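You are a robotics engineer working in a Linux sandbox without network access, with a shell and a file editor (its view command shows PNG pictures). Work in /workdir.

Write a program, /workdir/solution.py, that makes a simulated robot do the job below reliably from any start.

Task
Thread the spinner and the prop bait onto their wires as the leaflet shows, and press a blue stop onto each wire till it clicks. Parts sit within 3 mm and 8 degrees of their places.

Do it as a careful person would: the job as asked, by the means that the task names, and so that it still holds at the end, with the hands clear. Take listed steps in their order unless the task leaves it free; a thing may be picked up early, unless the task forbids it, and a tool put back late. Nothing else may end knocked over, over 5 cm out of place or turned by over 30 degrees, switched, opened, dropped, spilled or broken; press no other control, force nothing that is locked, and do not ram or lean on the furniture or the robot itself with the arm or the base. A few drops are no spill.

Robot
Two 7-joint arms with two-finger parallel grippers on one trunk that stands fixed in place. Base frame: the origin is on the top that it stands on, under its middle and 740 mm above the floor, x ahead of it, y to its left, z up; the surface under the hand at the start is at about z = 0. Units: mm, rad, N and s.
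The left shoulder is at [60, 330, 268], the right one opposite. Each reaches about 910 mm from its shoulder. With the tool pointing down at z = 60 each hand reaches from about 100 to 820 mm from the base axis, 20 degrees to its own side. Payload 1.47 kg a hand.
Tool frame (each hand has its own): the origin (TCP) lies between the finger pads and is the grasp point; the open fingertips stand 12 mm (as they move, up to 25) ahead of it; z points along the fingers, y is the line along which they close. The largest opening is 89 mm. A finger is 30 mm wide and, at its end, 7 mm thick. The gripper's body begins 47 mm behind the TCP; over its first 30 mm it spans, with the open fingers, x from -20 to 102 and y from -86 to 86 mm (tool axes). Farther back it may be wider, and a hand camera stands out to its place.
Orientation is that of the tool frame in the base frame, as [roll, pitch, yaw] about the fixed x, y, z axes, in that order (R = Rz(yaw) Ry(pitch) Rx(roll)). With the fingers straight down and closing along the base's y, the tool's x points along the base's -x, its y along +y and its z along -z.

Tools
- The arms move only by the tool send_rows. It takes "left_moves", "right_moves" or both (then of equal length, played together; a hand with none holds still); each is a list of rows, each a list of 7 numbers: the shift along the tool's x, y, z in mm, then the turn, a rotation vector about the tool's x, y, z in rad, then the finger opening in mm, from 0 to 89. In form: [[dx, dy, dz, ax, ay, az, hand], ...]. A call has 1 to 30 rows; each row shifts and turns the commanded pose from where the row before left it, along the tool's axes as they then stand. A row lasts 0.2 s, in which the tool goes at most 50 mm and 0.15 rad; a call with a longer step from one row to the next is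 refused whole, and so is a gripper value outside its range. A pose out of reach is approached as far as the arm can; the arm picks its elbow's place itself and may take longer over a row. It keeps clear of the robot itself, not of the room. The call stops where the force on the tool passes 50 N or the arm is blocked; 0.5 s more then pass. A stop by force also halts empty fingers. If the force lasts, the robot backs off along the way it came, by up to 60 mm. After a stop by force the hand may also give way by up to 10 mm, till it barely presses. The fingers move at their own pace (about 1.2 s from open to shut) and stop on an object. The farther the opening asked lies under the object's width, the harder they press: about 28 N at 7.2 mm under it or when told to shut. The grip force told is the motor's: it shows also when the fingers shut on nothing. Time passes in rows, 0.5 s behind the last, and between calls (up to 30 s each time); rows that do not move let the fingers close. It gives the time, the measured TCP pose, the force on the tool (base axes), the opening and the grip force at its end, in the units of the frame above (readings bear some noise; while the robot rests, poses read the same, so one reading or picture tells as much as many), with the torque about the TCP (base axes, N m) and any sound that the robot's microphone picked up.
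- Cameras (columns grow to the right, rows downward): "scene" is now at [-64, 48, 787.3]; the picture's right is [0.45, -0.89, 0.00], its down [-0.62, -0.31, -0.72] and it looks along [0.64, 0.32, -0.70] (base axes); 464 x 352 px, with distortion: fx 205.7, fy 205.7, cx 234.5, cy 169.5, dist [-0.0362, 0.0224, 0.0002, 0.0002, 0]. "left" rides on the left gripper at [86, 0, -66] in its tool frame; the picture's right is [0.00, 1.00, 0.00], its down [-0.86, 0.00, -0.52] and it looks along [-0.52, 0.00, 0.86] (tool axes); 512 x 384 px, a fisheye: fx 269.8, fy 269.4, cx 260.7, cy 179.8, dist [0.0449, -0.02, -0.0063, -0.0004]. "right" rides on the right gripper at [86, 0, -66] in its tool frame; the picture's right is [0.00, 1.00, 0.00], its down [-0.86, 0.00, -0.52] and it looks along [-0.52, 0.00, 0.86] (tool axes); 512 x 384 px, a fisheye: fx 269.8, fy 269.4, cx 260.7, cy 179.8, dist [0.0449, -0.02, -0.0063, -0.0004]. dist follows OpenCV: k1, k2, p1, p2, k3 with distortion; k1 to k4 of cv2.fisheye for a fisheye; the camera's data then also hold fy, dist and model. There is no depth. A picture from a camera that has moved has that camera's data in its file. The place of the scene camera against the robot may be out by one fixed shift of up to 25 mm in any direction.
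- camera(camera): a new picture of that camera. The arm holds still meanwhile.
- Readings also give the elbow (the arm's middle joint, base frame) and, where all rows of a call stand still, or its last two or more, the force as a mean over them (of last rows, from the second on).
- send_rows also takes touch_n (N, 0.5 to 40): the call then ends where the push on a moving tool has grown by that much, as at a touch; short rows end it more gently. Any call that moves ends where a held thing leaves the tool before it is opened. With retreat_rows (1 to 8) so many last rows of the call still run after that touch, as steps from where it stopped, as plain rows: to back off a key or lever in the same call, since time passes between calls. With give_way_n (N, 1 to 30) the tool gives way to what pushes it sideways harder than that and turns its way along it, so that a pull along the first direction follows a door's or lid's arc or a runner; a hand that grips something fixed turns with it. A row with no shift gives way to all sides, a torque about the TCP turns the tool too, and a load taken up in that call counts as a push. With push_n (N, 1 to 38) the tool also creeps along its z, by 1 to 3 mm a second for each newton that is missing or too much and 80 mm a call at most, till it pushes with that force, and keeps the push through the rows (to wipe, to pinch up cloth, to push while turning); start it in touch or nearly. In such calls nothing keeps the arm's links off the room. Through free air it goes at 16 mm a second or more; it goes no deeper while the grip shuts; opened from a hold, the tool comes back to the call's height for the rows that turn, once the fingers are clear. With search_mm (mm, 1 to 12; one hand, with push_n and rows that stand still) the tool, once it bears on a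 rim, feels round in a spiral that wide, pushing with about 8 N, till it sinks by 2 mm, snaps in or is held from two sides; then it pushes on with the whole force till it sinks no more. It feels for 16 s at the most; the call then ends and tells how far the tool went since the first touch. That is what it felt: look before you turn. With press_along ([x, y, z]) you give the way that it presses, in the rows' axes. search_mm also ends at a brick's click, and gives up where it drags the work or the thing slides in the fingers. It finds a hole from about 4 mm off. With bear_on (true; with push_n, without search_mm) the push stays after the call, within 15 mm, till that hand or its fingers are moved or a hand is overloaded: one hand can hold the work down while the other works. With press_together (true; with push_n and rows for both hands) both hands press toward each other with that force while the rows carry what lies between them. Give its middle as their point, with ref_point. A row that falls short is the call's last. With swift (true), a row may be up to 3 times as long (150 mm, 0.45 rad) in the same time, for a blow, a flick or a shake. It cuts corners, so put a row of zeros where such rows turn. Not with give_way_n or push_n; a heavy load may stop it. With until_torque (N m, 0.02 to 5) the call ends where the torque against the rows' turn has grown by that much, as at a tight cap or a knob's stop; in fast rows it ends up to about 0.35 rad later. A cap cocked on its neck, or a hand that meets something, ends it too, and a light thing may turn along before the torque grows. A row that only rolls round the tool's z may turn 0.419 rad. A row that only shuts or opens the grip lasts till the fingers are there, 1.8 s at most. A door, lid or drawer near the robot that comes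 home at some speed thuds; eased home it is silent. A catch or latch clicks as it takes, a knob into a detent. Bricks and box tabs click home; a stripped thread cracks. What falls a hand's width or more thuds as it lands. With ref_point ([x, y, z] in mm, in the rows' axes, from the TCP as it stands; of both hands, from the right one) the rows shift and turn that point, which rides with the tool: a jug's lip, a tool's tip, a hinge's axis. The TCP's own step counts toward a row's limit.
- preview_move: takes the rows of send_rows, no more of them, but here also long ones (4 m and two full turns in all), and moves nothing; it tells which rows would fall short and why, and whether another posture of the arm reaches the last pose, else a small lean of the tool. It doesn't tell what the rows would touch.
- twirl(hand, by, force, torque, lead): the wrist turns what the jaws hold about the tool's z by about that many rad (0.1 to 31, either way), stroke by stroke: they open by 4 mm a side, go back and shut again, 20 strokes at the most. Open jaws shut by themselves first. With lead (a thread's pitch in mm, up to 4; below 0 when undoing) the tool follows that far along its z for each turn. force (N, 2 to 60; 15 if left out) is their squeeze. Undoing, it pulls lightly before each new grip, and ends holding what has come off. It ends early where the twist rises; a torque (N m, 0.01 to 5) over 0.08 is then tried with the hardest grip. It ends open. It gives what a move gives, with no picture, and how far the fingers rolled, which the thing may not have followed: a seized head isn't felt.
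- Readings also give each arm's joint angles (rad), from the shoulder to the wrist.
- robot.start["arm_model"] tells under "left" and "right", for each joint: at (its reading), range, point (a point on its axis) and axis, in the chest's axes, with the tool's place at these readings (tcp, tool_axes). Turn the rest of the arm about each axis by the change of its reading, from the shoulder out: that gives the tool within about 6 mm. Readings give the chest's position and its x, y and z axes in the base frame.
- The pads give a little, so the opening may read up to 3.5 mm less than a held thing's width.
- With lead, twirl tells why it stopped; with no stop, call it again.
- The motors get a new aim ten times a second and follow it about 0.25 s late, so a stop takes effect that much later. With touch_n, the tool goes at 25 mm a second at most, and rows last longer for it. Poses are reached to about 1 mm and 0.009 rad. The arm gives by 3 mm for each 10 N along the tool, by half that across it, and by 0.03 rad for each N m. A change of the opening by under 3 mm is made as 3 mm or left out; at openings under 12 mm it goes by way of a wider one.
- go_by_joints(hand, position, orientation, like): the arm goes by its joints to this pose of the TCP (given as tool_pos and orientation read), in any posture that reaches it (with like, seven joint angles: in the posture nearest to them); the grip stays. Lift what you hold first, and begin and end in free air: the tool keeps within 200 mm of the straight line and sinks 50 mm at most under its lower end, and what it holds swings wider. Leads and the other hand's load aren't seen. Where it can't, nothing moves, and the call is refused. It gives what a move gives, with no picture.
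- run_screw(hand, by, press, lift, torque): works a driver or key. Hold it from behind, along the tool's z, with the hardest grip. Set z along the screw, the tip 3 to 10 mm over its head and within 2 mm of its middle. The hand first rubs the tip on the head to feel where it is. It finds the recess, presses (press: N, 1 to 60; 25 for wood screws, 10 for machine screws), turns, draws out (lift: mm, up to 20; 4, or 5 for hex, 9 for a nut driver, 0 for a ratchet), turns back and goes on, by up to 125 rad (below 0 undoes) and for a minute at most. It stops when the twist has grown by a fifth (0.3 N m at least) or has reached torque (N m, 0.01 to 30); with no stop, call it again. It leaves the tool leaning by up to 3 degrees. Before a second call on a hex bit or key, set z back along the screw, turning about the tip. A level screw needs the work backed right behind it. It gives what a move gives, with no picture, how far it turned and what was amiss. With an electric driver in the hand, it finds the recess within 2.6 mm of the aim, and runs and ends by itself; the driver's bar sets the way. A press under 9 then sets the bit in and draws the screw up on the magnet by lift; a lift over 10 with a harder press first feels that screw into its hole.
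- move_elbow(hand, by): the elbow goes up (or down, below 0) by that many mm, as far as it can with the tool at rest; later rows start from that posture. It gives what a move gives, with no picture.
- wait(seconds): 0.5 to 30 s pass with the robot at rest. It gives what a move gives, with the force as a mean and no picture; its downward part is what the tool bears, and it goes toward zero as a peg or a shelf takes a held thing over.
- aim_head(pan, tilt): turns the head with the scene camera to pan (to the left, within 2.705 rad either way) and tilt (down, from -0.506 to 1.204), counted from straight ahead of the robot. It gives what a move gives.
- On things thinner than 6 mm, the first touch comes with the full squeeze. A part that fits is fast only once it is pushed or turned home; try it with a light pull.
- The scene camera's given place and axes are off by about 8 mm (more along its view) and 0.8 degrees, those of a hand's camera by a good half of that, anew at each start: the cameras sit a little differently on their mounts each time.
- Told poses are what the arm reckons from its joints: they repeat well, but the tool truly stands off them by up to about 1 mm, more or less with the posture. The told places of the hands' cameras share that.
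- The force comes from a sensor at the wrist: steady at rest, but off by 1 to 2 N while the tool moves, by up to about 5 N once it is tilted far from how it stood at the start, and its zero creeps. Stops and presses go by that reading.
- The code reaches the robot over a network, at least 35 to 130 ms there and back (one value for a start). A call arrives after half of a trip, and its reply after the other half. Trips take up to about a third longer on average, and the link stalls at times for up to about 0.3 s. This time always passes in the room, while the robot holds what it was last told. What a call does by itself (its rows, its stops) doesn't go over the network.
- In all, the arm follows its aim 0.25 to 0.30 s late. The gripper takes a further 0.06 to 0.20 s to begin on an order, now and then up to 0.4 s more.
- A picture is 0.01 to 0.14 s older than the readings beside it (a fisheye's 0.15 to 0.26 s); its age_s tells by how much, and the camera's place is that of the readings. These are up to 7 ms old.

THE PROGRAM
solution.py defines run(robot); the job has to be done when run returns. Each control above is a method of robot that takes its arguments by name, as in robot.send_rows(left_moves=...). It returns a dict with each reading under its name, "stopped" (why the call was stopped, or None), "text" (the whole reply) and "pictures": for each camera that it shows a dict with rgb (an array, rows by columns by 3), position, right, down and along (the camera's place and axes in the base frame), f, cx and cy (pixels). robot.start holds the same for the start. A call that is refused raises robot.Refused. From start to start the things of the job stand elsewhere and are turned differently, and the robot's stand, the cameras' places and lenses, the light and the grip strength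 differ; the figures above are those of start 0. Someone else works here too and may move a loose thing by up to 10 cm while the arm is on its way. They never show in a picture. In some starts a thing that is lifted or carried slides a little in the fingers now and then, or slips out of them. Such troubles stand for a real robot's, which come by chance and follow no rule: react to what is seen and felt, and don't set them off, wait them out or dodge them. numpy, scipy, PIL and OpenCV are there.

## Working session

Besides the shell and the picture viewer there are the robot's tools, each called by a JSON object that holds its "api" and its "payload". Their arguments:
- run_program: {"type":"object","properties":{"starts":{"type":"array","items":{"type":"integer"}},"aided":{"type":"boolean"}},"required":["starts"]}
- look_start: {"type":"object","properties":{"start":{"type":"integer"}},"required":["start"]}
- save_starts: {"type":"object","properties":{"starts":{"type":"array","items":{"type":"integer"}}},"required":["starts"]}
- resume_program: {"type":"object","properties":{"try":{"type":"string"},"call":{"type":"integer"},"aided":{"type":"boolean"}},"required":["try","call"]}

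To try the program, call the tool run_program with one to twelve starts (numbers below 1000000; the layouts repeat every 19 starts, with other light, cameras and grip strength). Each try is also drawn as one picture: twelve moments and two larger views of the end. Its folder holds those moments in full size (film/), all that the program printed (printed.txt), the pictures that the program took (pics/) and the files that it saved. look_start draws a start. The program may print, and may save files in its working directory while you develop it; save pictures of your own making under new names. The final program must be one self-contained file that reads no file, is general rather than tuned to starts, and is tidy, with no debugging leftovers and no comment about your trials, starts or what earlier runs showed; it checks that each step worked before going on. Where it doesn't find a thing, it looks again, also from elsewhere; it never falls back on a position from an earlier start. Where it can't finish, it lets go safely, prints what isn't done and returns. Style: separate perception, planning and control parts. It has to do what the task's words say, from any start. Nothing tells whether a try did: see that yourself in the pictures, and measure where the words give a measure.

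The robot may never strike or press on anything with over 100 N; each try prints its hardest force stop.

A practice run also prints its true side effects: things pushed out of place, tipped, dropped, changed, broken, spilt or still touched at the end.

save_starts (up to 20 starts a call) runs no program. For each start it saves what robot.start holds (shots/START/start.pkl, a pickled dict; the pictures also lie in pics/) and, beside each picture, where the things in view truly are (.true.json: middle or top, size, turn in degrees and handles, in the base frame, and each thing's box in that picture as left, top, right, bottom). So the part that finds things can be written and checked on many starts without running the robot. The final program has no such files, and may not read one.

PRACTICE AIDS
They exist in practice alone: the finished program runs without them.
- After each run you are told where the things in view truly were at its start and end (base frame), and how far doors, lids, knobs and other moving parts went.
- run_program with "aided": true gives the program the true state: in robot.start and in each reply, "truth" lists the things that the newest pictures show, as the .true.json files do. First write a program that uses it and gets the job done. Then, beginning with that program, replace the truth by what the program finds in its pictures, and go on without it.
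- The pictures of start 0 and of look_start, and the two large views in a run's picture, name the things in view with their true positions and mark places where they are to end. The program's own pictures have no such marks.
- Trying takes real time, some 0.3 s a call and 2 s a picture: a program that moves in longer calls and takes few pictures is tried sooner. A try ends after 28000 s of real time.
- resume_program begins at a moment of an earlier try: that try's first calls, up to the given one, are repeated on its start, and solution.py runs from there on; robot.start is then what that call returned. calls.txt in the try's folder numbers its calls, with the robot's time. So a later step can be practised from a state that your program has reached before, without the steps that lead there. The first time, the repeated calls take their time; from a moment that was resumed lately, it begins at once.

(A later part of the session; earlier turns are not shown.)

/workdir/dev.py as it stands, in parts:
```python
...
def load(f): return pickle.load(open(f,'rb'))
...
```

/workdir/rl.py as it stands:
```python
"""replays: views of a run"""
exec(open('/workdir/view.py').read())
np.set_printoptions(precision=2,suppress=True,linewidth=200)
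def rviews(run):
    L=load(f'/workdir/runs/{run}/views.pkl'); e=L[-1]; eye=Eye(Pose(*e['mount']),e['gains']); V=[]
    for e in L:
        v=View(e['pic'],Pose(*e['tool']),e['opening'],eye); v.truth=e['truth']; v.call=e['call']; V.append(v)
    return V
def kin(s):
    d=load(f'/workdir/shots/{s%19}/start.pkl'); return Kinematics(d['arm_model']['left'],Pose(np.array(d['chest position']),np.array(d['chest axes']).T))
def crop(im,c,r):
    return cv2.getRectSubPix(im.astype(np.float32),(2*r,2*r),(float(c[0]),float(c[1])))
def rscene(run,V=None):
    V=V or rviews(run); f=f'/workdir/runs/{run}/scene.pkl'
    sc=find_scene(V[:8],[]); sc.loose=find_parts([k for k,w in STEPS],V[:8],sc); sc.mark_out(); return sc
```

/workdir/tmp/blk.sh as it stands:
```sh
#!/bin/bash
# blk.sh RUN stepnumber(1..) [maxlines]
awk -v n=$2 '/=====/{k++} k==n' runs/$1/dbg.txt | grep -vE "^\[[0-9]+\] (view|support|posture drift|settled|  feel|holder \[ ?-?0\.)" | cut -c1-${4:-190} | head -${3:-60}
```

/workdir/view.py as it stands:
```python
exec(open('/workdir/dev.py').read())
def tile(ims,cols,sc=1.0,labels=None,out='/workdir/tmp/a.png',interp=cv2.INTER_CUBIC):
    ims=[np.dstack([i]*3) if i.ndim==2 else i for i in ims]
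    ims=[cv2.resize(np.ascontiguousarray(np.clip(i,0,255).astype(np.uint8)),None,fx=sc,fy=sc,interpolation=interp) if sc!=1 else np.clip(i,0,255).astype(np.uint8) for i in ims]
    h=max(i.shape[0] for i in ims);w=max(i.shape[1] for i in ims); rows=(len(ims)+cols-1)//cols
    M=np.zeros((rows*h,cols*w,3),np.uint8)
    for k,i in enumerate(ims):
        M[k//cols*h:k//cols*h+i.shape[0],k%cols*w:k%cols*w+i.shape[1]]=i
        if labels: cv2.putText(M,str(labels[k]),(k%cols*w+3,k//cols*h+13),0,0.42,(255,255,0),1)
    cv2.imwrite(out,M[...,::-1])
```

```bash
cd /workdir; bash tmp/blk.sh 030_start5 10 60 200; python tmp/drops.py $(cd runs; ls -d 030_*)
```

```text
[681] ===== white bead spinner 1063.9
[681] grasp [458.2 334.2   7. ] az -14 lean 46 Lt 46 pad [-11.3   0.   21.2] z 7  op 28.2 [-1.  -1.1  0.7  2.8  1.4  1.  -1.3]
[691] again white bead [458.6 333.7   6.4] [-0.  0.  1.] 1.06 2
[691] grasp [458.6 333.7   7. ] az -14 lean 46 Lt 46 pad [-11.9   0.   21.8] z 7  op 28.2 [-1.  -1.1  0.7  2.8  1.4  1.  -1.3]
[698] again white bead [458.5 333.7   6.1] [-0.  0.  1.] 1.05 4
[698] grasp [458.5 333.7   7. ] az -14 lean 46 Lt 46 pad [-11.9   0.   21.8] z 7  op 28.2 [-1.  -1.1  0.7  2.8  1.4  1.  -1.3]
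[705] again white bead [458.5 333.7   6.3] [-0.  0.  1.] 1.06 6
[705] grasp [458.5 333.7   7. ] az -14 lean 46 Lt 46 pad [-11.9   0.   21.8] z 7  op 28.2 [-1.  -1.1  0.7  2.8  1.4  1.  -1.3]
[712] again white bead [458.4 333.7   6.6] [-0.  0.  1.] 1.06 8
[712] grasp [458.4 333.7   7. ] az -14 lean 46 Lt 46 pad [-11.9   0.   21.8] z 7  op 28.2 [-1.  -1.1  0.7  2.8  1.4  1.  -1.3]
[719] again white bead [458.4 333.7   6.8] [-0.   0.1  1. ] 1.06 10
[719] grasp [458.4 333.7   7. ] az -14 lean 46 Lt 46 pad [-11.9   0.   21.8] z 7  op 28.2 [-1.  -1.1  0.7  2.8  1.4  1.  -1.3]
[726] again white bead [458.5 333.7   6.8] [-0.   0.1  1. ] 1.06 12
[726] grasp [458.5 333.7   7. ] az -14 lean 46 Lt 46 pad [-11.9   0.   21.8] z 7  op 28.2 [-1.  -1.1  0.7  2.8  1.4  1.  -1.3]
[733] again white bead [458.5 333.8   6.6] [-0.  0.  1.] 1.07 2
[733] grasp [458.5 333.8   7. ] az -14 lean 46 Lt 46 pad [-11.9   0.   21.8] z 7  op 28.2 [-1.  -1.1  0.7  2.8  1.4  1.  -1.3]
[740] again white bead [458.5 333.8   6.5] [-0.  0.  1.] 1.06 4
[740] grasp [458.5 333.8   7. ] az -14 lean 46 Lt 46 pad [-11.9   0.   21.8] z 7  op 28.2 [-1.  -1.1  0.7  2.8  1.4  1.  -1.3]
[747] again white bead [458.5 333.7   6.7] [0. 0. 1.] 1.06 6
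[747] grasp [458.5 333.7   7. ] az -14 lean 46 Lt 46 pad [-11.9   0.   21.8] z 7  op 28.2 [-1.  -1.1  0.7  2.8  1.4  1.  -1.3]
[754] again white bead [458.5 333.7   6.4] [-0.   0.1  1. ] 1.06 8
[754] grasp [458.5 333.7   7. ] az -14 lean 46 Lt 46 pad [-11.9   0.   21.8] z 7  op 28.2 [-1.  -1.1  0.7  2.8  1.4  1.  -1.3]
[761] again white bead [458.4 333.7   6.7] [-0.   0.1  1. ] 1.06 10
[761] grasp [458.4 333.7   7. ] az -14 lean 46 Lt 46 pad [-11.9   0.   21.8] z 7  op 28.2 [-1.  -1.1  0.7  2.8  1.4  1.  -1.3]
[768] again white bead [458.4 333.7   6.8] [-0.  0.  1.] 1.06 12
[768] grasp [458.4 333.7   7. ] az -14 lean 46 Lt 46 pad [-11.9   0.   21.8] z 7  op 28.2 [-1.  -1.1  0.7  2.8  1.4  1.  -1.3]
[775] again white bead [458.3 333.8   7. ] [-0.  0.  1.] 1.07 2
[775] grasp [458.3 333.8   7. ] az -14 lean 46 Lt 46 pad [-11.9   0.   21.8] z 7  op 28.2 [-1.  -1.1  0.7  2.8  1.4  1.  -1.3]
[782] again white bead [458.4 333.7   6.6] [-0.  0.  1.] 1.07 4
[782] grasp [458.4 333.7   7. ] az -14 lean 46 Lt 46 pad [-11.9   0.   21.8] z 7  op 28.2 [-1.  -1.1  0.7  2.8  1.4  1.  -1.3]
[789] again white bead [458.4 333.8   6.6] [-0.  0.  1.] 1.06 6
[789] grasp [458.4 333.8   7. ] az -14 lean 46 Lt 46 pad [-11.9   0.   21.8] z 7  op 28.2 [-1.  -1.1  0.7  2.8  1.4  1.  -1.3]
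[796] again white bead [458.5 333.7   6.6] [-0.  0.  1.] 1.06 8
[796] grasp [458.5 333.7   7. ] az -14 lean 46 Lt 46 pad [-11.9   0.   21.8] z 7  op 28.2 [-1.  -1.1  0.7  2.8  1.4  1.  -1.3]
[803] again white bead [458.5 333.7   6.7] [-0.  0.  1.] 1.06 10
[803] grasp [458.5 333.7   7. ] az -14 lean 46 Lt 46 pad [-11.9   0.   21.8] z 7  op 28.2 [-1.  -1.1  0.7  2.8  1.4  1.  -1.3]
[810] again white bead [458.4 333.7   6.8] [-0.  0.  1.] 1.06 12
[810] grasp [458.4 333.7   7. ] az -14 lean 46 Lt 46 pad [-11.9   0.   21.8] z 7  op 28.2 [-1.  -1.1  0.7  2.8  1.4  1.  -1.3]
[817] again white bead [458.5 333.8   6.4] [-0.  0.  1.] 1.07 2
[817] grasp [458.5 333.8   7. ] az -14 lean 46 Lt 46 pad [-11.9   0.   21.8] z 7  op 28.2 [-1.  -1.1  0.7  2.8  1.4  1.  -1.3]
[824] again white bead [458.5 333.7   6.1] [-0.  0.  1.] 1.06 4
[824] grasp [458.5 333.7   7. ] az -14 lean 46 Lt 46 pad [-11.9   0.   21.8] z 7  op 28.2 [-1.  -1.1  0.7  2.8  1.4  1.  -1.3]
[831] again white bead [458.5 333.7   6. ] [-0.  0.  1.] 1.06 6
[831] grasp [458.5 333.7   7. ] az -14 lean 46 Lt 46 pad [-11.9   0.   21.8] z 7  op 28.2 [-1.  -1.1  0.7  2.8  1.4  1.  -1.3]
[838] again white bead [458.5 333.7   6. ] [-0.  0.  1.] 1.06 8
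[838] grasp [458.5 333.7   7. ] az -14 lean 46 Lt 46 pad [-11.9   0.   21.8] z 7  op 28.2 [-1.  -1.1  0.7  2.8  1.4  1.  -1.3]
[845] again white bead [458.5 333.7   6. ] [-0.  0.  1.] 1.06 10
[845] grasp [458.5 333.7   7. ] az -14 lean 46 Lt 46 pad [-11.9   0.   21.8] z 7  op 28.2 [-1.  -1.1  0.7  2.8  1.4  1.  -1.3]
[852] again white bead [458.5 333.7   6.2] [-0.  0.  1.] 1.06 12
[852] grasp [458.5 333.7   7. ] az -14 lean 46 Lt 46 pad [-11.9   0.   21.8] z 7  op 28.2 [-1.  -1.1  0.7  2.8  1.4  1.  -1.3]
[859] again white bead [458.4 333.7   6.5] [-0.  0.  1.] 1.06 2
[859] grasp [458.4 333.7   7. ] az -14 lean 46 Lt 46 pad [-11.9   0.   21.8] z 7  op 28.2 [-1.  -1.1  0.7  2.8  1.4  1.  -1.3]
[866] again white bead [458.4 333.7   6.3] [-0.  0.  1.] 1.07 4
[866] grasp [458.4 333.7   7. ] az -14 lean 46 Lt 46 pad [-11.9   0.   21.8] z 7  op 28.2 [-1.  -1.1  0.7  2.8  1.4  1.  -1.3]
[873] again white bead [458.4 333.7   6.5] [-0.  0.  1.] 1.06 6
[873] grasp [458.4 333.7   7. ] az -14 lean 46 Lt 46 pad [-11.9   0.   21.8] z 7  op 28.2 [-1.  -1.1  0.7  2.8  1.4  1.  -1.3]
[880] again white bead [458.4 333.7   6.4] [-0.  0.  1.] 1.06 8
[880] grasp [458.4 333.7   7. ] az -14 lean 46 Lt 46 pad [-11.9   0.   21.8] z 7  op 28.2 [-1.  -1.1  0.7  2.8  1.4  1.  -1.3]
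[887] again white bead [458.4 333.7   6.4] [-0.  0.  1.] 1.06 10
[887] grasp [458.4 333.7   7. ] az -14 lean 46 Lt 46 pad [-11.9   0.   21.8] z 7  op 28.2 [-1.  -1.1  0.7  2.8  1.4  1.  -1.3]
start26 striped body | NAT@332 [514, 273, 86]->[536, 234, 11] d=45 tilt 83 | ok 57
start5 spinner blade | NAT@523 [752, 480, 53]->[751, 467, 18] d=13 tilt 23 | ok 70
```

```bash
cd /workdir; grep -nE "^\[(68[0-9]|69[0-9]|70[0-5])\]" runs/030_start5/dbg.txt | cut -c1-200; python - <<'E'
exec(open('/workdir/rl.py').read())
C=load('runs/030_start5/calls.pkl')
for i in range(680,706): print(i+1,C[i][0],np.round(C[i][2].get('left_tool_pos',0)),C[i][2].get('left_joint angles'),C[i][2].get('left_elbow'))
K=kin(5); print(K.low,K.high)
E
```

```text
404:[681] view 126
405:[681] support 121
406:[681] holder [ 0.4 -0.7  0. ] 0.0
407:[681] on wire head 147
408:[681] shows 207 0.95 0.89
409:[681] askew -1.7
410:[681] ===== white bead spinner 1063.9
411:[681] grasp [458.2 334.2   7. ] az -14 lean 46 Lt 46 pad [-11.3   0.   21.2] z 7  op 28.2 [-1.  -1.1  0.7  2.8  1.4  1.  -1.3]
412:[689] view 127
413:[691] view 128
414:[691] posture drift [0.59, 0.59, -0.73, -0.1, 0.15, -0.38, -0.6] [40.]
415:[691] again white bead [458.6 333.7   6.4] [-0.  0.  1.] 1.06 2
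416:[691] settled white bead above -0.6
417:[691] grasp [458.6 333.7   7. ] az -14 lean 46 Lt 46 pad [-11.9   0.   21.8] z 7  op 28.2 [-1.  -1.1  0.7  2.8  1.4  1.  -1.3]
418:[696] view 129
419:[698] view 130
420:[698] posture drift [0.58, 0.58, -0.72, -0.1, 0.17, -0.38, -0.61] [40.]
421:[698] again white bead [458.5 333.7   6.1] [-0.  0.  1.] 1.05 4
422:[698] settled white bead above -0.9
423:[698] grasp [458.5 333.7   7. ] az -14 lean 46 Lt 46 pad [-11.9   0.   21.8] z 7  op 28.2 [-1.  -1.1  0.7  2.8  1.4  1.  -1.3]
424:[703] view 131
425:[705] view 132
426:[705] posture drift [0.58, 0.58, -0.72, -0.09, 0.16, -0.38, -0.61] [40.]
427:[705] again white bead [458.5 333.7   6.3] [-0.  0.  1.] 1.06 6
428:[705] settled white bead above -0.7
429:[705] grasp [458.5 333.7   7. ] az -14 lean 46 Lt 46 pad [-11.9   0.   21.8] z 7  op 28.2 [-1.  -1.1  0.7  2.8  1.4  1.  -1.3]
681 camera 0 None None
682 send_rows [672. 348. 270.] [-1.096, 1.197, 1.553, 1.344, -0.445, 1.354, -1.26] [232.0, 549.0, 373.9]
683 go_by_joints [618. 345. 270.] [-0.997, 0.787, 1.159, 1.356, -0.077, 1.513, -1.424] [220.9, 491.0, 460.0]
684 go_by_joints [562. 342. 270.] [-1.035, 0.386, 0.96, 1.656, 0.182, 1.435, -1.293] [166.9, 427.0, 528.1]
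685 go_by_joints [507. 339. 270.] [-1.248, -0.326, 0.915, 2.168, 0.761, 1.237, -1.332] [78.9, 256.0, 556.1]
686 go_by_joints [451. 337. 270.] [-0.939, -1.019, 0.71, 2.777, 1.417, 0.948, -1.311] [-48.0, 125.1, 456.0]
687 send_rows [451. 336. 270.] [-0.937, -1.019, 0.712, 2.775, 1.419, 0.946, -1.309] [-48.1, 125.1, 455.0]
688 send_rows [398. 350.  80.] [-0.71, -0.363, 0.684, 2.958, 2.29, 0.518, -2.407] [31.9, 262.1, 555.9]
689 camera 0 None None
690 send_rows [451. 336.  65.] [-0.843, -0.051, 0.801, 2.733, 2.513, 0.414, -2.733] [102.0, 321.0, 562.8]
691 camera 0 None None
692 send_rows [450. 337. 270.] [-0.541, -0.819, 0.456, 2.801, 1.197, 0.609, -1.203] [-83.9, 216.9, 503.0]
693 go_by_joints [452. 335. 270.] [-0.932, -1.023, 0.716, 2.78, 1.429, 0.935, -1.314] [-49.0, 125.0, 455.0]
694 send_rows [452. 335. 270.] [-0.93, -1.021, 0.714, 2.78, 1.428, 0.935, -1.314] [-49.0, 126.1, 455.0]
695 send_rows [398. 350.  81.] [-0.71, -0.368, 0.686, 2.96, 2.295, 0.522, -2.412] [31.2, 261.0, 556.0]
696 camera 0 None None
697 send_rows [452. 336.  66.] [-0.846, -0.056, 0.806, 2.735, 2.52, 0.419, -2.738] [101.8, 320.1, 563.2]
698 camera 0 None None
699 send_rows [451. 336. 270.] [-0.538, -0.82, 0.457, 2.803, 1.204, 0.602, -1.208] [-85.0, 217.1, 502.0]
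700 go_by_joints [452. 336. 270.] [-0.935, -1.021, 0.714, 2.777, 1.424, 0.941, -1.314] [-48.1, 124.9, 455.0]
701 send_rows [452. 336. 270.] [-0.934, -1.019, 0.712, 2.777, 1.424, 0.941, -1.314] [-48.1, 126.1, 456.1]
702 send_rows [398. 350.  81.] [-0.71, -0.367, 0.684, 2.962, 2.295, 0.522, -2.412] [30.9, 261.0, 556.0]
703 camera 0 None None
704 send_rows [451. 336.  66.] [-0.843, -0.059, 0.805, 2.737, 2.519, 0.419, -2.735] [101.0, 319.0, 563.0]
705 camera 0 None None
706 send_rows [451. 336. 271.] [-0.536, -0.82, 0.456, 2.803, 1.203, 0.602, -1.206] [-85.1, 217.0, 502.1]
[-3.05 -2.02 -3.05 -0.05 -3.05 -1.66 -3.05] [3.05 2.06 3.05 3.16 3.05 3.11 3.05]
```

```bash
cd /workdir; cat tmp/ev.sh; for r in runs/030_start*; do echo "$r: $(grep -cE 'enter False' $r/dbg.txt) enterF, $(grep -c MISSED $r/dbg.txt) missed, $(grep -c 'look for' $r/dbg.txt) lookfor, $(grep -c 'no grasp' $r/dbg.txt) nograsp, $(grep -c 'SHIFT' $r/dbg.txt) shift, $(grep -c 'STOPPED' $r/dbg.txt) stopped, $(grep -c 'touched' $r/dbg.txt) touched, $(grep -cE 'no route|refused|cannot go' $r/dbg.txt) route, $(grep -c 'turning' $r/dbg.txt) turning, $(grep -c '] grasp' $r/dbg.txt) grasps, $(grep -c 'thread plan' $r/dbg.txt) plans, minload $(grep load $r/dbg.txt | sed 's/.*\[\(.*\)\]$/\1/' | awk '{print $3}' | sort -g | head -1)"; done
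```

```text
#!/bin/bash
# notable events of runs
for r in "$@"; do echo "### $r"; grep -E "=====|SLIP|MISSED|touched|no route|no grasp|refused|REFUSED|swing off|STOPPED|short|wriggled|look for|set down|SHIFT|enter False|real time|turning|turned" runs/$r/dbg.txt | awk '{ if ($2=="=====") {h=$0; next} if (h!="") {print h; h=""} print }' | cut -c1-170; done
runs/030_start19: 0 enterF, 0 missed, 2 lookfor, 2 nograsp, 0 shift, 0 stopped, 0 touched, 0 route, 3 turning, 15 grasps, 13 plans, minload -0.7
runs/030_start20: 0 enterF, 0 missed, 2 lookfor, 1 nograsp, 0 shift, 0 stopped, 0 touched, 0 route, 0 turning, 14 grasps, 13 plans, minload -0.9
runs/030_start23: 0 enterF, 1 missed, 0 lookfor, 3 nograsp, 1 shift, 0 stopped, 0 touched, 0 route, 3 turning, 15 grasps, 14 plans, minload -0.4
runs/030_start26: 0 enterF, 0 missed, 1 lookfor, 4 nograsp, 2 shift, 0 stopped, 0 touched, 0 route, 0 turning, 16 grasps, 14 plans, minload -0.5
runs/030_start27: 0 enterF, 0 missed, 0 lookfor, 0 nograsp, 0 shift, 0 stopped, 0 touched, 0 route, 0 turning, 13 grasps, 13 plans, minload -0.5
runs/030_start29: 0 enterF, 1 missed, 0 lookfor, 2 nograsp, 0 shift, 0 stopped, 1 touched, 0 route, 0 turning, 16 grasps, 14 plans, minload -0.3
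runs/030_start30: 1 enterF, 0 missed, 0 lookfor, 0 nograsp, 0 shift, 0 stopped, 0 touched, 0 route, 0 turning, 15 grasps, 14 plans, minload -0.7
runs/030_start32: 0 enterF, 1 missed, 0 lookfor, 1 nograsp, 0 shift, 0 stopped, 1 touched, 0 route, 0 turning, 14 grasps, 13 plans, minload -0.5
runs/030_start35: 0 enterF, 0 missed, 0 lookfor, 1 nograsp, 0 shift, 1 stopped, 0 touched, 2 route, 0 turning, 14 grasps, 18 plans, minload -0.5
runs/030_start36: 0 enterF, 0 missed, 0 lookfor, 0 nograsp, 0 shift, 0 stopped, 0 touched, 0 route, 1 turning, 43 grasps, 13 plans, minload -0.8
runs/030_start37: 0 enterF, 0 missed, 0 lookfor, 0 nograsp, 0 shift, 0 stopped, 0 touched, 0 route, 2 turning, 13 grasps, 13 plans, minload -0.6
runs/030_start5: 0 enterF, 1 missed, 3 lookfor, 7 nograsp, 2 shift, 0 stopped, 0 touched, 0 route, 1 turning, 85 grasps, 9 plans, minload -5.5
```

```bash
cd /workdir; for r in 23 29 32 35 30; do echo "#### $r"; grep -E -B4 -A2 "MISSED|STOPPED|no route|refused|cannot go|enter False" runs/030_start$r/dbg.txt | grep -v view | cut -c1-210; done; grep -E "=====|\] grasp|drift" runs/030_start36/dbg.txt | cut -c1-170 | awk '{k=$3$4$5$6; if(k!=p) print; p=k}' | head -50
```

```text
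#### 23
[416] posture drift [0.02, -0.01, -0.04, 0.0, 0.06, -0.01, -0.03] [35.7]
[416] again head [901.2 505.6  13.5] [-0.  0.  1.] 1.08 2
[416] settled head above 1.0
[421] closed 0.0 [-0.5 -0.1  0.7]
[421] MISSED 0.0
[423] no grasp [901.2 505.6  12.5] [ 0. -0.  1.]
#### 29
[152] again bullet weight [521.3 413.    6.1] [-0. -0.  1.] 0.86 2
[152] settled bullet weight above -7.4
[155] touched [0.5 0.1 6.5] [-0.2 -0.3  0.8]
[156] closed 28.1 [ 0.5 -0.   7.4]
[156] MISSED 28.1
[158] no grasp [521.3 413.    6.1] [-0. -0.  1.]
#### 32
[189] again striped body [369.6 337.5  39. ] [-0.1 -0.   1. ] 1.1 2
[189] settled striped body above 3.0
[192] touched [-0.1 -0.1 26.9] [-1.   0.   1.9]
[193] closed 37.7 [ 0.1  0.  27.9]
[193] MISSED 37.7
[195] no grasp [369.6 337.5  36. ] [-0. -0.  1.]
#### 35
[52] in hand -0.4 score 338 next 215
[52] support 124
[52] holder [-0.7 -0.7  0. ] 0.4
[52] cannot go on [-2.8 -1.   2.   2.  -1.6 -1.4  0.6]
[53] thread plan -55 -180 51.83783783783784 [-0.9  0.2  0.4  1.8  0.5  1.2 -1.7]
[53] low way None
--
[105] low way down [array([543.2, 391.7, 239.1]), array([516.9, 330. ,  66.5]), array([516.9, 330. ,  50.5])]
[106] short 54.3 0.0
[107] short 55.4 0.0
[108] REFUSED go_by_joints it found no way there; nothing moved
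[108] refused [504.1 307.1 278.3] [-1.4 -0.9  1.4  3.  -0.2 -1.1  0.9] [-1.1 -0.6  0.8  2.9 -0.8 -0.8  0.7]
[112] set down [520.1 330.1   6.7] [-0.  0.  1.]
[114] grasp [405.3 270.9  26. ] az 36 lean 46 Lt 46 pad [-11.3   0.   21.1] z 7  op 24.5 [ 0.5 -0.2  0.3  2.4  2.2 -1.  -1.2]
--
[444] shows 209 0.98 0.81
[444] askew 3.4
[444] ===== white bead spinner 717.3
[444] grasp [312.9 203.1   7. ] az -57 lean 46 Lt 46 pad [-11.3   0.   21.2] z 7  op 28.2 [ 1.1 -1.  -0.6  2.6  2.8 -0.7  2.9]
[454] STOPPED None
#### 30
[276] support 115
[276] holder [-0.   1.3  0. ] 0.2
[281]   stopped at 174.7 [-2.4  1.6  1.3]
[282]   stopped at 175.0 [-1.6  2.   1.2]
[282] enter False [ 0.3  0.2 -1. ] [-1.6  2.   1.2]
[283] thread plan -23 -135 114.0 [-0.9 -0.4  0.4  2.5  1.2  0.8 -1.7]
[283] low way None
[31] ===== propeller prop bait 37.7
[31] grasp [453.2 186.4  26. ] az 40 lean 34 Lt 34 pad [-11.2   0.   21. ] z 7  op 24.5 [ 0.5 -0.3  0.1  2.4 -0.6  1.   1.6]
[40] posture drift [-0.0, -0.0, -0.0, 0.0, -0.0, -0.0, 0.0] [40.]
[67] ===== skirt spinner 119.9
[67] grasp [818.  549.7  21. ] az 16 lean 46 Lt 46 pad [-7.5  0.  17.4] z 41  op 27.8 [-0.3  0.6  0.   1.4 -0.   0.3  0. ]
[75] posture drift [-0.0, -0.0, 0.01, 0.0, 0.01, 0.0, -0.02] [40.]
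[101] ===== white bead prop bait 177.9
[101] grasp [637.6 240.1   7. ] az 21 lean 46 Lt 46 pad [-11.3   0.   21.2] z 7  op 28.2 [-0.   0.4  0.6  1.7  2.  -0.9 -1.6]
[109] posture drift [-0.05, 0.01, 0.06, -0.0, -0.01, -0.03, -0.02] [40.]
[134] ===== bullet weight spinner 225.7
[134] grasp [632.9 563.   25.5] az 37 lean 46 Lt 46 pad [-7.7  0.  17.7] z 12  op 28 [-0.8  0.5  0.9  1.7  1.9 -0.8 -1.9]
[141] posture drift [-0.1, 0.04, 0.12, -0.01, 0.0, -0.06, -0.06] [40.]
[171] ===== striped body prop bait 283.8
[171] grasp [376.7 387.7  24. ] az 10 lean 46 Lt 46 pad [-7.5  0.  17.4] z 32  op 38.2 [ 0.4 -0.8 -0.2  2.7  2.4 -0.6 -2.2]
[179] posture drift [0.06, 0.04, -0.1, -0.01, 0.06, -0.02, -0.13] [40.]
[179] grasp [377.4 386.3  24. ] az 10 lean 46 Lt 46 pad [-7.5  0.  17.4] z 32  op 38.2 [ 0.4 -0.8 -0.2  2.7  2.3 -0.6 -2.2]
[186] posture drift [0.09, 0.06, -0.16, -0.01, 0.08, -0.03, -0.19] [40.]
[186] grasp [377.7 386.1  24. ] az 10 lean 46 Lt 46 pad [-7.5  0.  17.4] z 32  op 38.2 [ 0.4 -0.8 -0.2  2.7  2.3 -0.6 -2.2]
[193] posture drift [0.08, 0.06, -0.15, -0.01, 0.08, -0.03, -0.18] [40.]
[193] grasp [377.7 385.9  24. ] az 10 lean 46 Lt 46 pad [-7.5  0.  17.4] z 32  op 38.2 [ 0.4 -0.8 -0.2  2.7  2.3 -0.6 -2.2]
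[200] posture drift [0.07, 0.06, -0.14, -0.01, 0.08, -0.02, -0.18] [40.]
[200] grasp [377.7 385.7  24. ] az 10 lean 46 Lt 46 pad [-7.5  0.  17.4] z 32  op 38.2 [ 0.4 -0.8 -0.2  2.7  2.3 -0.6 -2.2]
[207] posture drift [0.07, 0.06, -0.13, -0.01, 0.08, -0.02, -0.18] [40.]
[207] grasp [377.6 385.6  24. ] az 10 lean 46 Lt 46 pad [-7.5  0.  17.4] z 32  op 38.2 [ 0.4 -0.8 -0.2  2.7  2.3 -0.6 -2.2]
[215] posture drift [0.08, 0.06, -0.15, -0.02, 0.08, -0.03, -0.18] [40.]
[215] grasp [377.6 385.5  24. ] az 10 lean 46 Lt 46 pad [-7.5  0.  17.4] z 32  op 38.2 [ 0.4 -0.8 -0.2  2.7  2.3 -0.6 -2.2]
[222] posture drift [0.07, 0.06, -0.14, -0.01, 0.08, -0.02, -0.17] [40.]
[222] grasp [377.7 385.8  24. ] az 10 lean 46 Lt 46 pad [-7.5  0.  17.4] z 32  op 38.2 [ 0.4 -0.8 -0.2  2.7  2.3 -0.6 -2.2]
[229] posture drift [0.07, 0.06, -0.14, -0.01, 0.08, -0.02, -0.17] [40.]
[229] grasp [377.7 385.8  24. ] az 10 lean 46 Lt 46 pad [-7.5  0.  17.4] z 32  op 38.2 [ 0.4 -0.8 -0.2  2.7  2.3 -0.6 -2.2]
[236] posture drift [0.07, 0.05, -0.13, -0.01, 0.08, -0.02, -0.17] [40.]
[236] grasp [377.6 385.8  24. ] az 10 lean 46 Lt 46 pad [-7.5  0.  17.4] z 32  op 38.2 [ 0.5 -0.8 -0.2  2.7  2.3 -0.6 -2.2]
[243] posture drift [0.07, 0.06, -0.14, -0.01, 0.08, -0.02, -0.18] [40.]
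[243] grasp [377.6 385.8  24. ] az 10 lean 46 Lt 46 pad [-7.5  0.  17.4] z 32  op 38.2 [ 0.4 -0.8 -0.2  2.7  2.3 -0.6 -2.2]
[251] posture drift [0.08, 0.05, -0.15, -0.02, 0.08, -0.03, -0.17] [40.]
[251] grasp [377.6 385.8  24. ] az 10 lean 46 Lt 46 pad [-7.5  0.  17.4] z 32  op 38.2 [ 0.4 -0.8 -0.2  2.7  2.3 -0.6 -2.2]
[258] posture drift [0.07, 0.06, -0.14, -0.02, 0.08, -0.03, -0.18] [40.]
[258] grasp [377.7 385.7  24. ] az 10 lean 46 Lt 46 pad [-7.5  0.  17.4] z 32  op 38.2 [ 0.4 -0.8 -0.2  2.7  2.3 -0.6 -2.2]
[265] posture drift [0.07, 0.06, -0.13, -0.01, 0.08, -0.02, -0.17] [40.]
[265] grasp [377.6 385.9  24. ] az 10 lean 46 Lt 46 pad [-7.5  0.  17.4] z 32  op 38.2 [ 0.5 -0.8 -0.2  2.7  2.3 -0.6 -2.2]
[272] posture drift [0.08, 0.07, -0.16, -0.01, 0.09, -0.02, -0.2] [40.]
[272] grasp [377.6 385.9  24. ] az 10 lean 46 Lt 46 pad [-7.5  0.  17.4] z 32  op 38.2 [ 0.4 -0.8 -0.2  2.7  2.3 -0.6 -2.2]
[279] posture drift [0.07, 0.06, -0.14, -0.01, 0.09, -0.02, -0.19] [40.]
[279] grasp [377.6 386.   24. ] az 10 lean 46 Lt 46 pad [-7.5  0.  17.4] z 32  op 38.2 [ 0.4 -0.8 -0.2  2.7  2.3 -0.6 -2.2]
[287] posture drift [0.06, 0.05, -0.12, -0.01, 0.06, -0.02, -0.15] [40.]
[287] grasp [377.6 386.   24. ] az 10 lean 46 Lt 46 pad [-7.5  0.  17.4] z 32  op 38.2 [ 0.5 -0.8 -0.2  2.7  2.3 -0.6 -2.2]
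[294] posture drift [0.09, 0.06, -0.17, -0.02, 0.09, -0.03, -0.2] [40.]
[294] grasp [377.5 385.9  24. ] az 10 lean 46 Lt 46 pad [-7.5  0.  17.4] z 32  op 38.2 [ 0.4 -0.8 -0.2  2.7  2.3 -0.6 -2.2]
[301] posture drift [0.07, 0.06, -0.15, -0.01, 0.08, -0.02, -0.18] [40.]
[301] grasp [377.2 385.6  24. ] az 10 lean 46 Lt 46 pad [-7.5  0.  17.4] z 32  op 38.2 [ 0.4 -0.8 -0.2  2.7  2.3 -0.6 -2.2]
```

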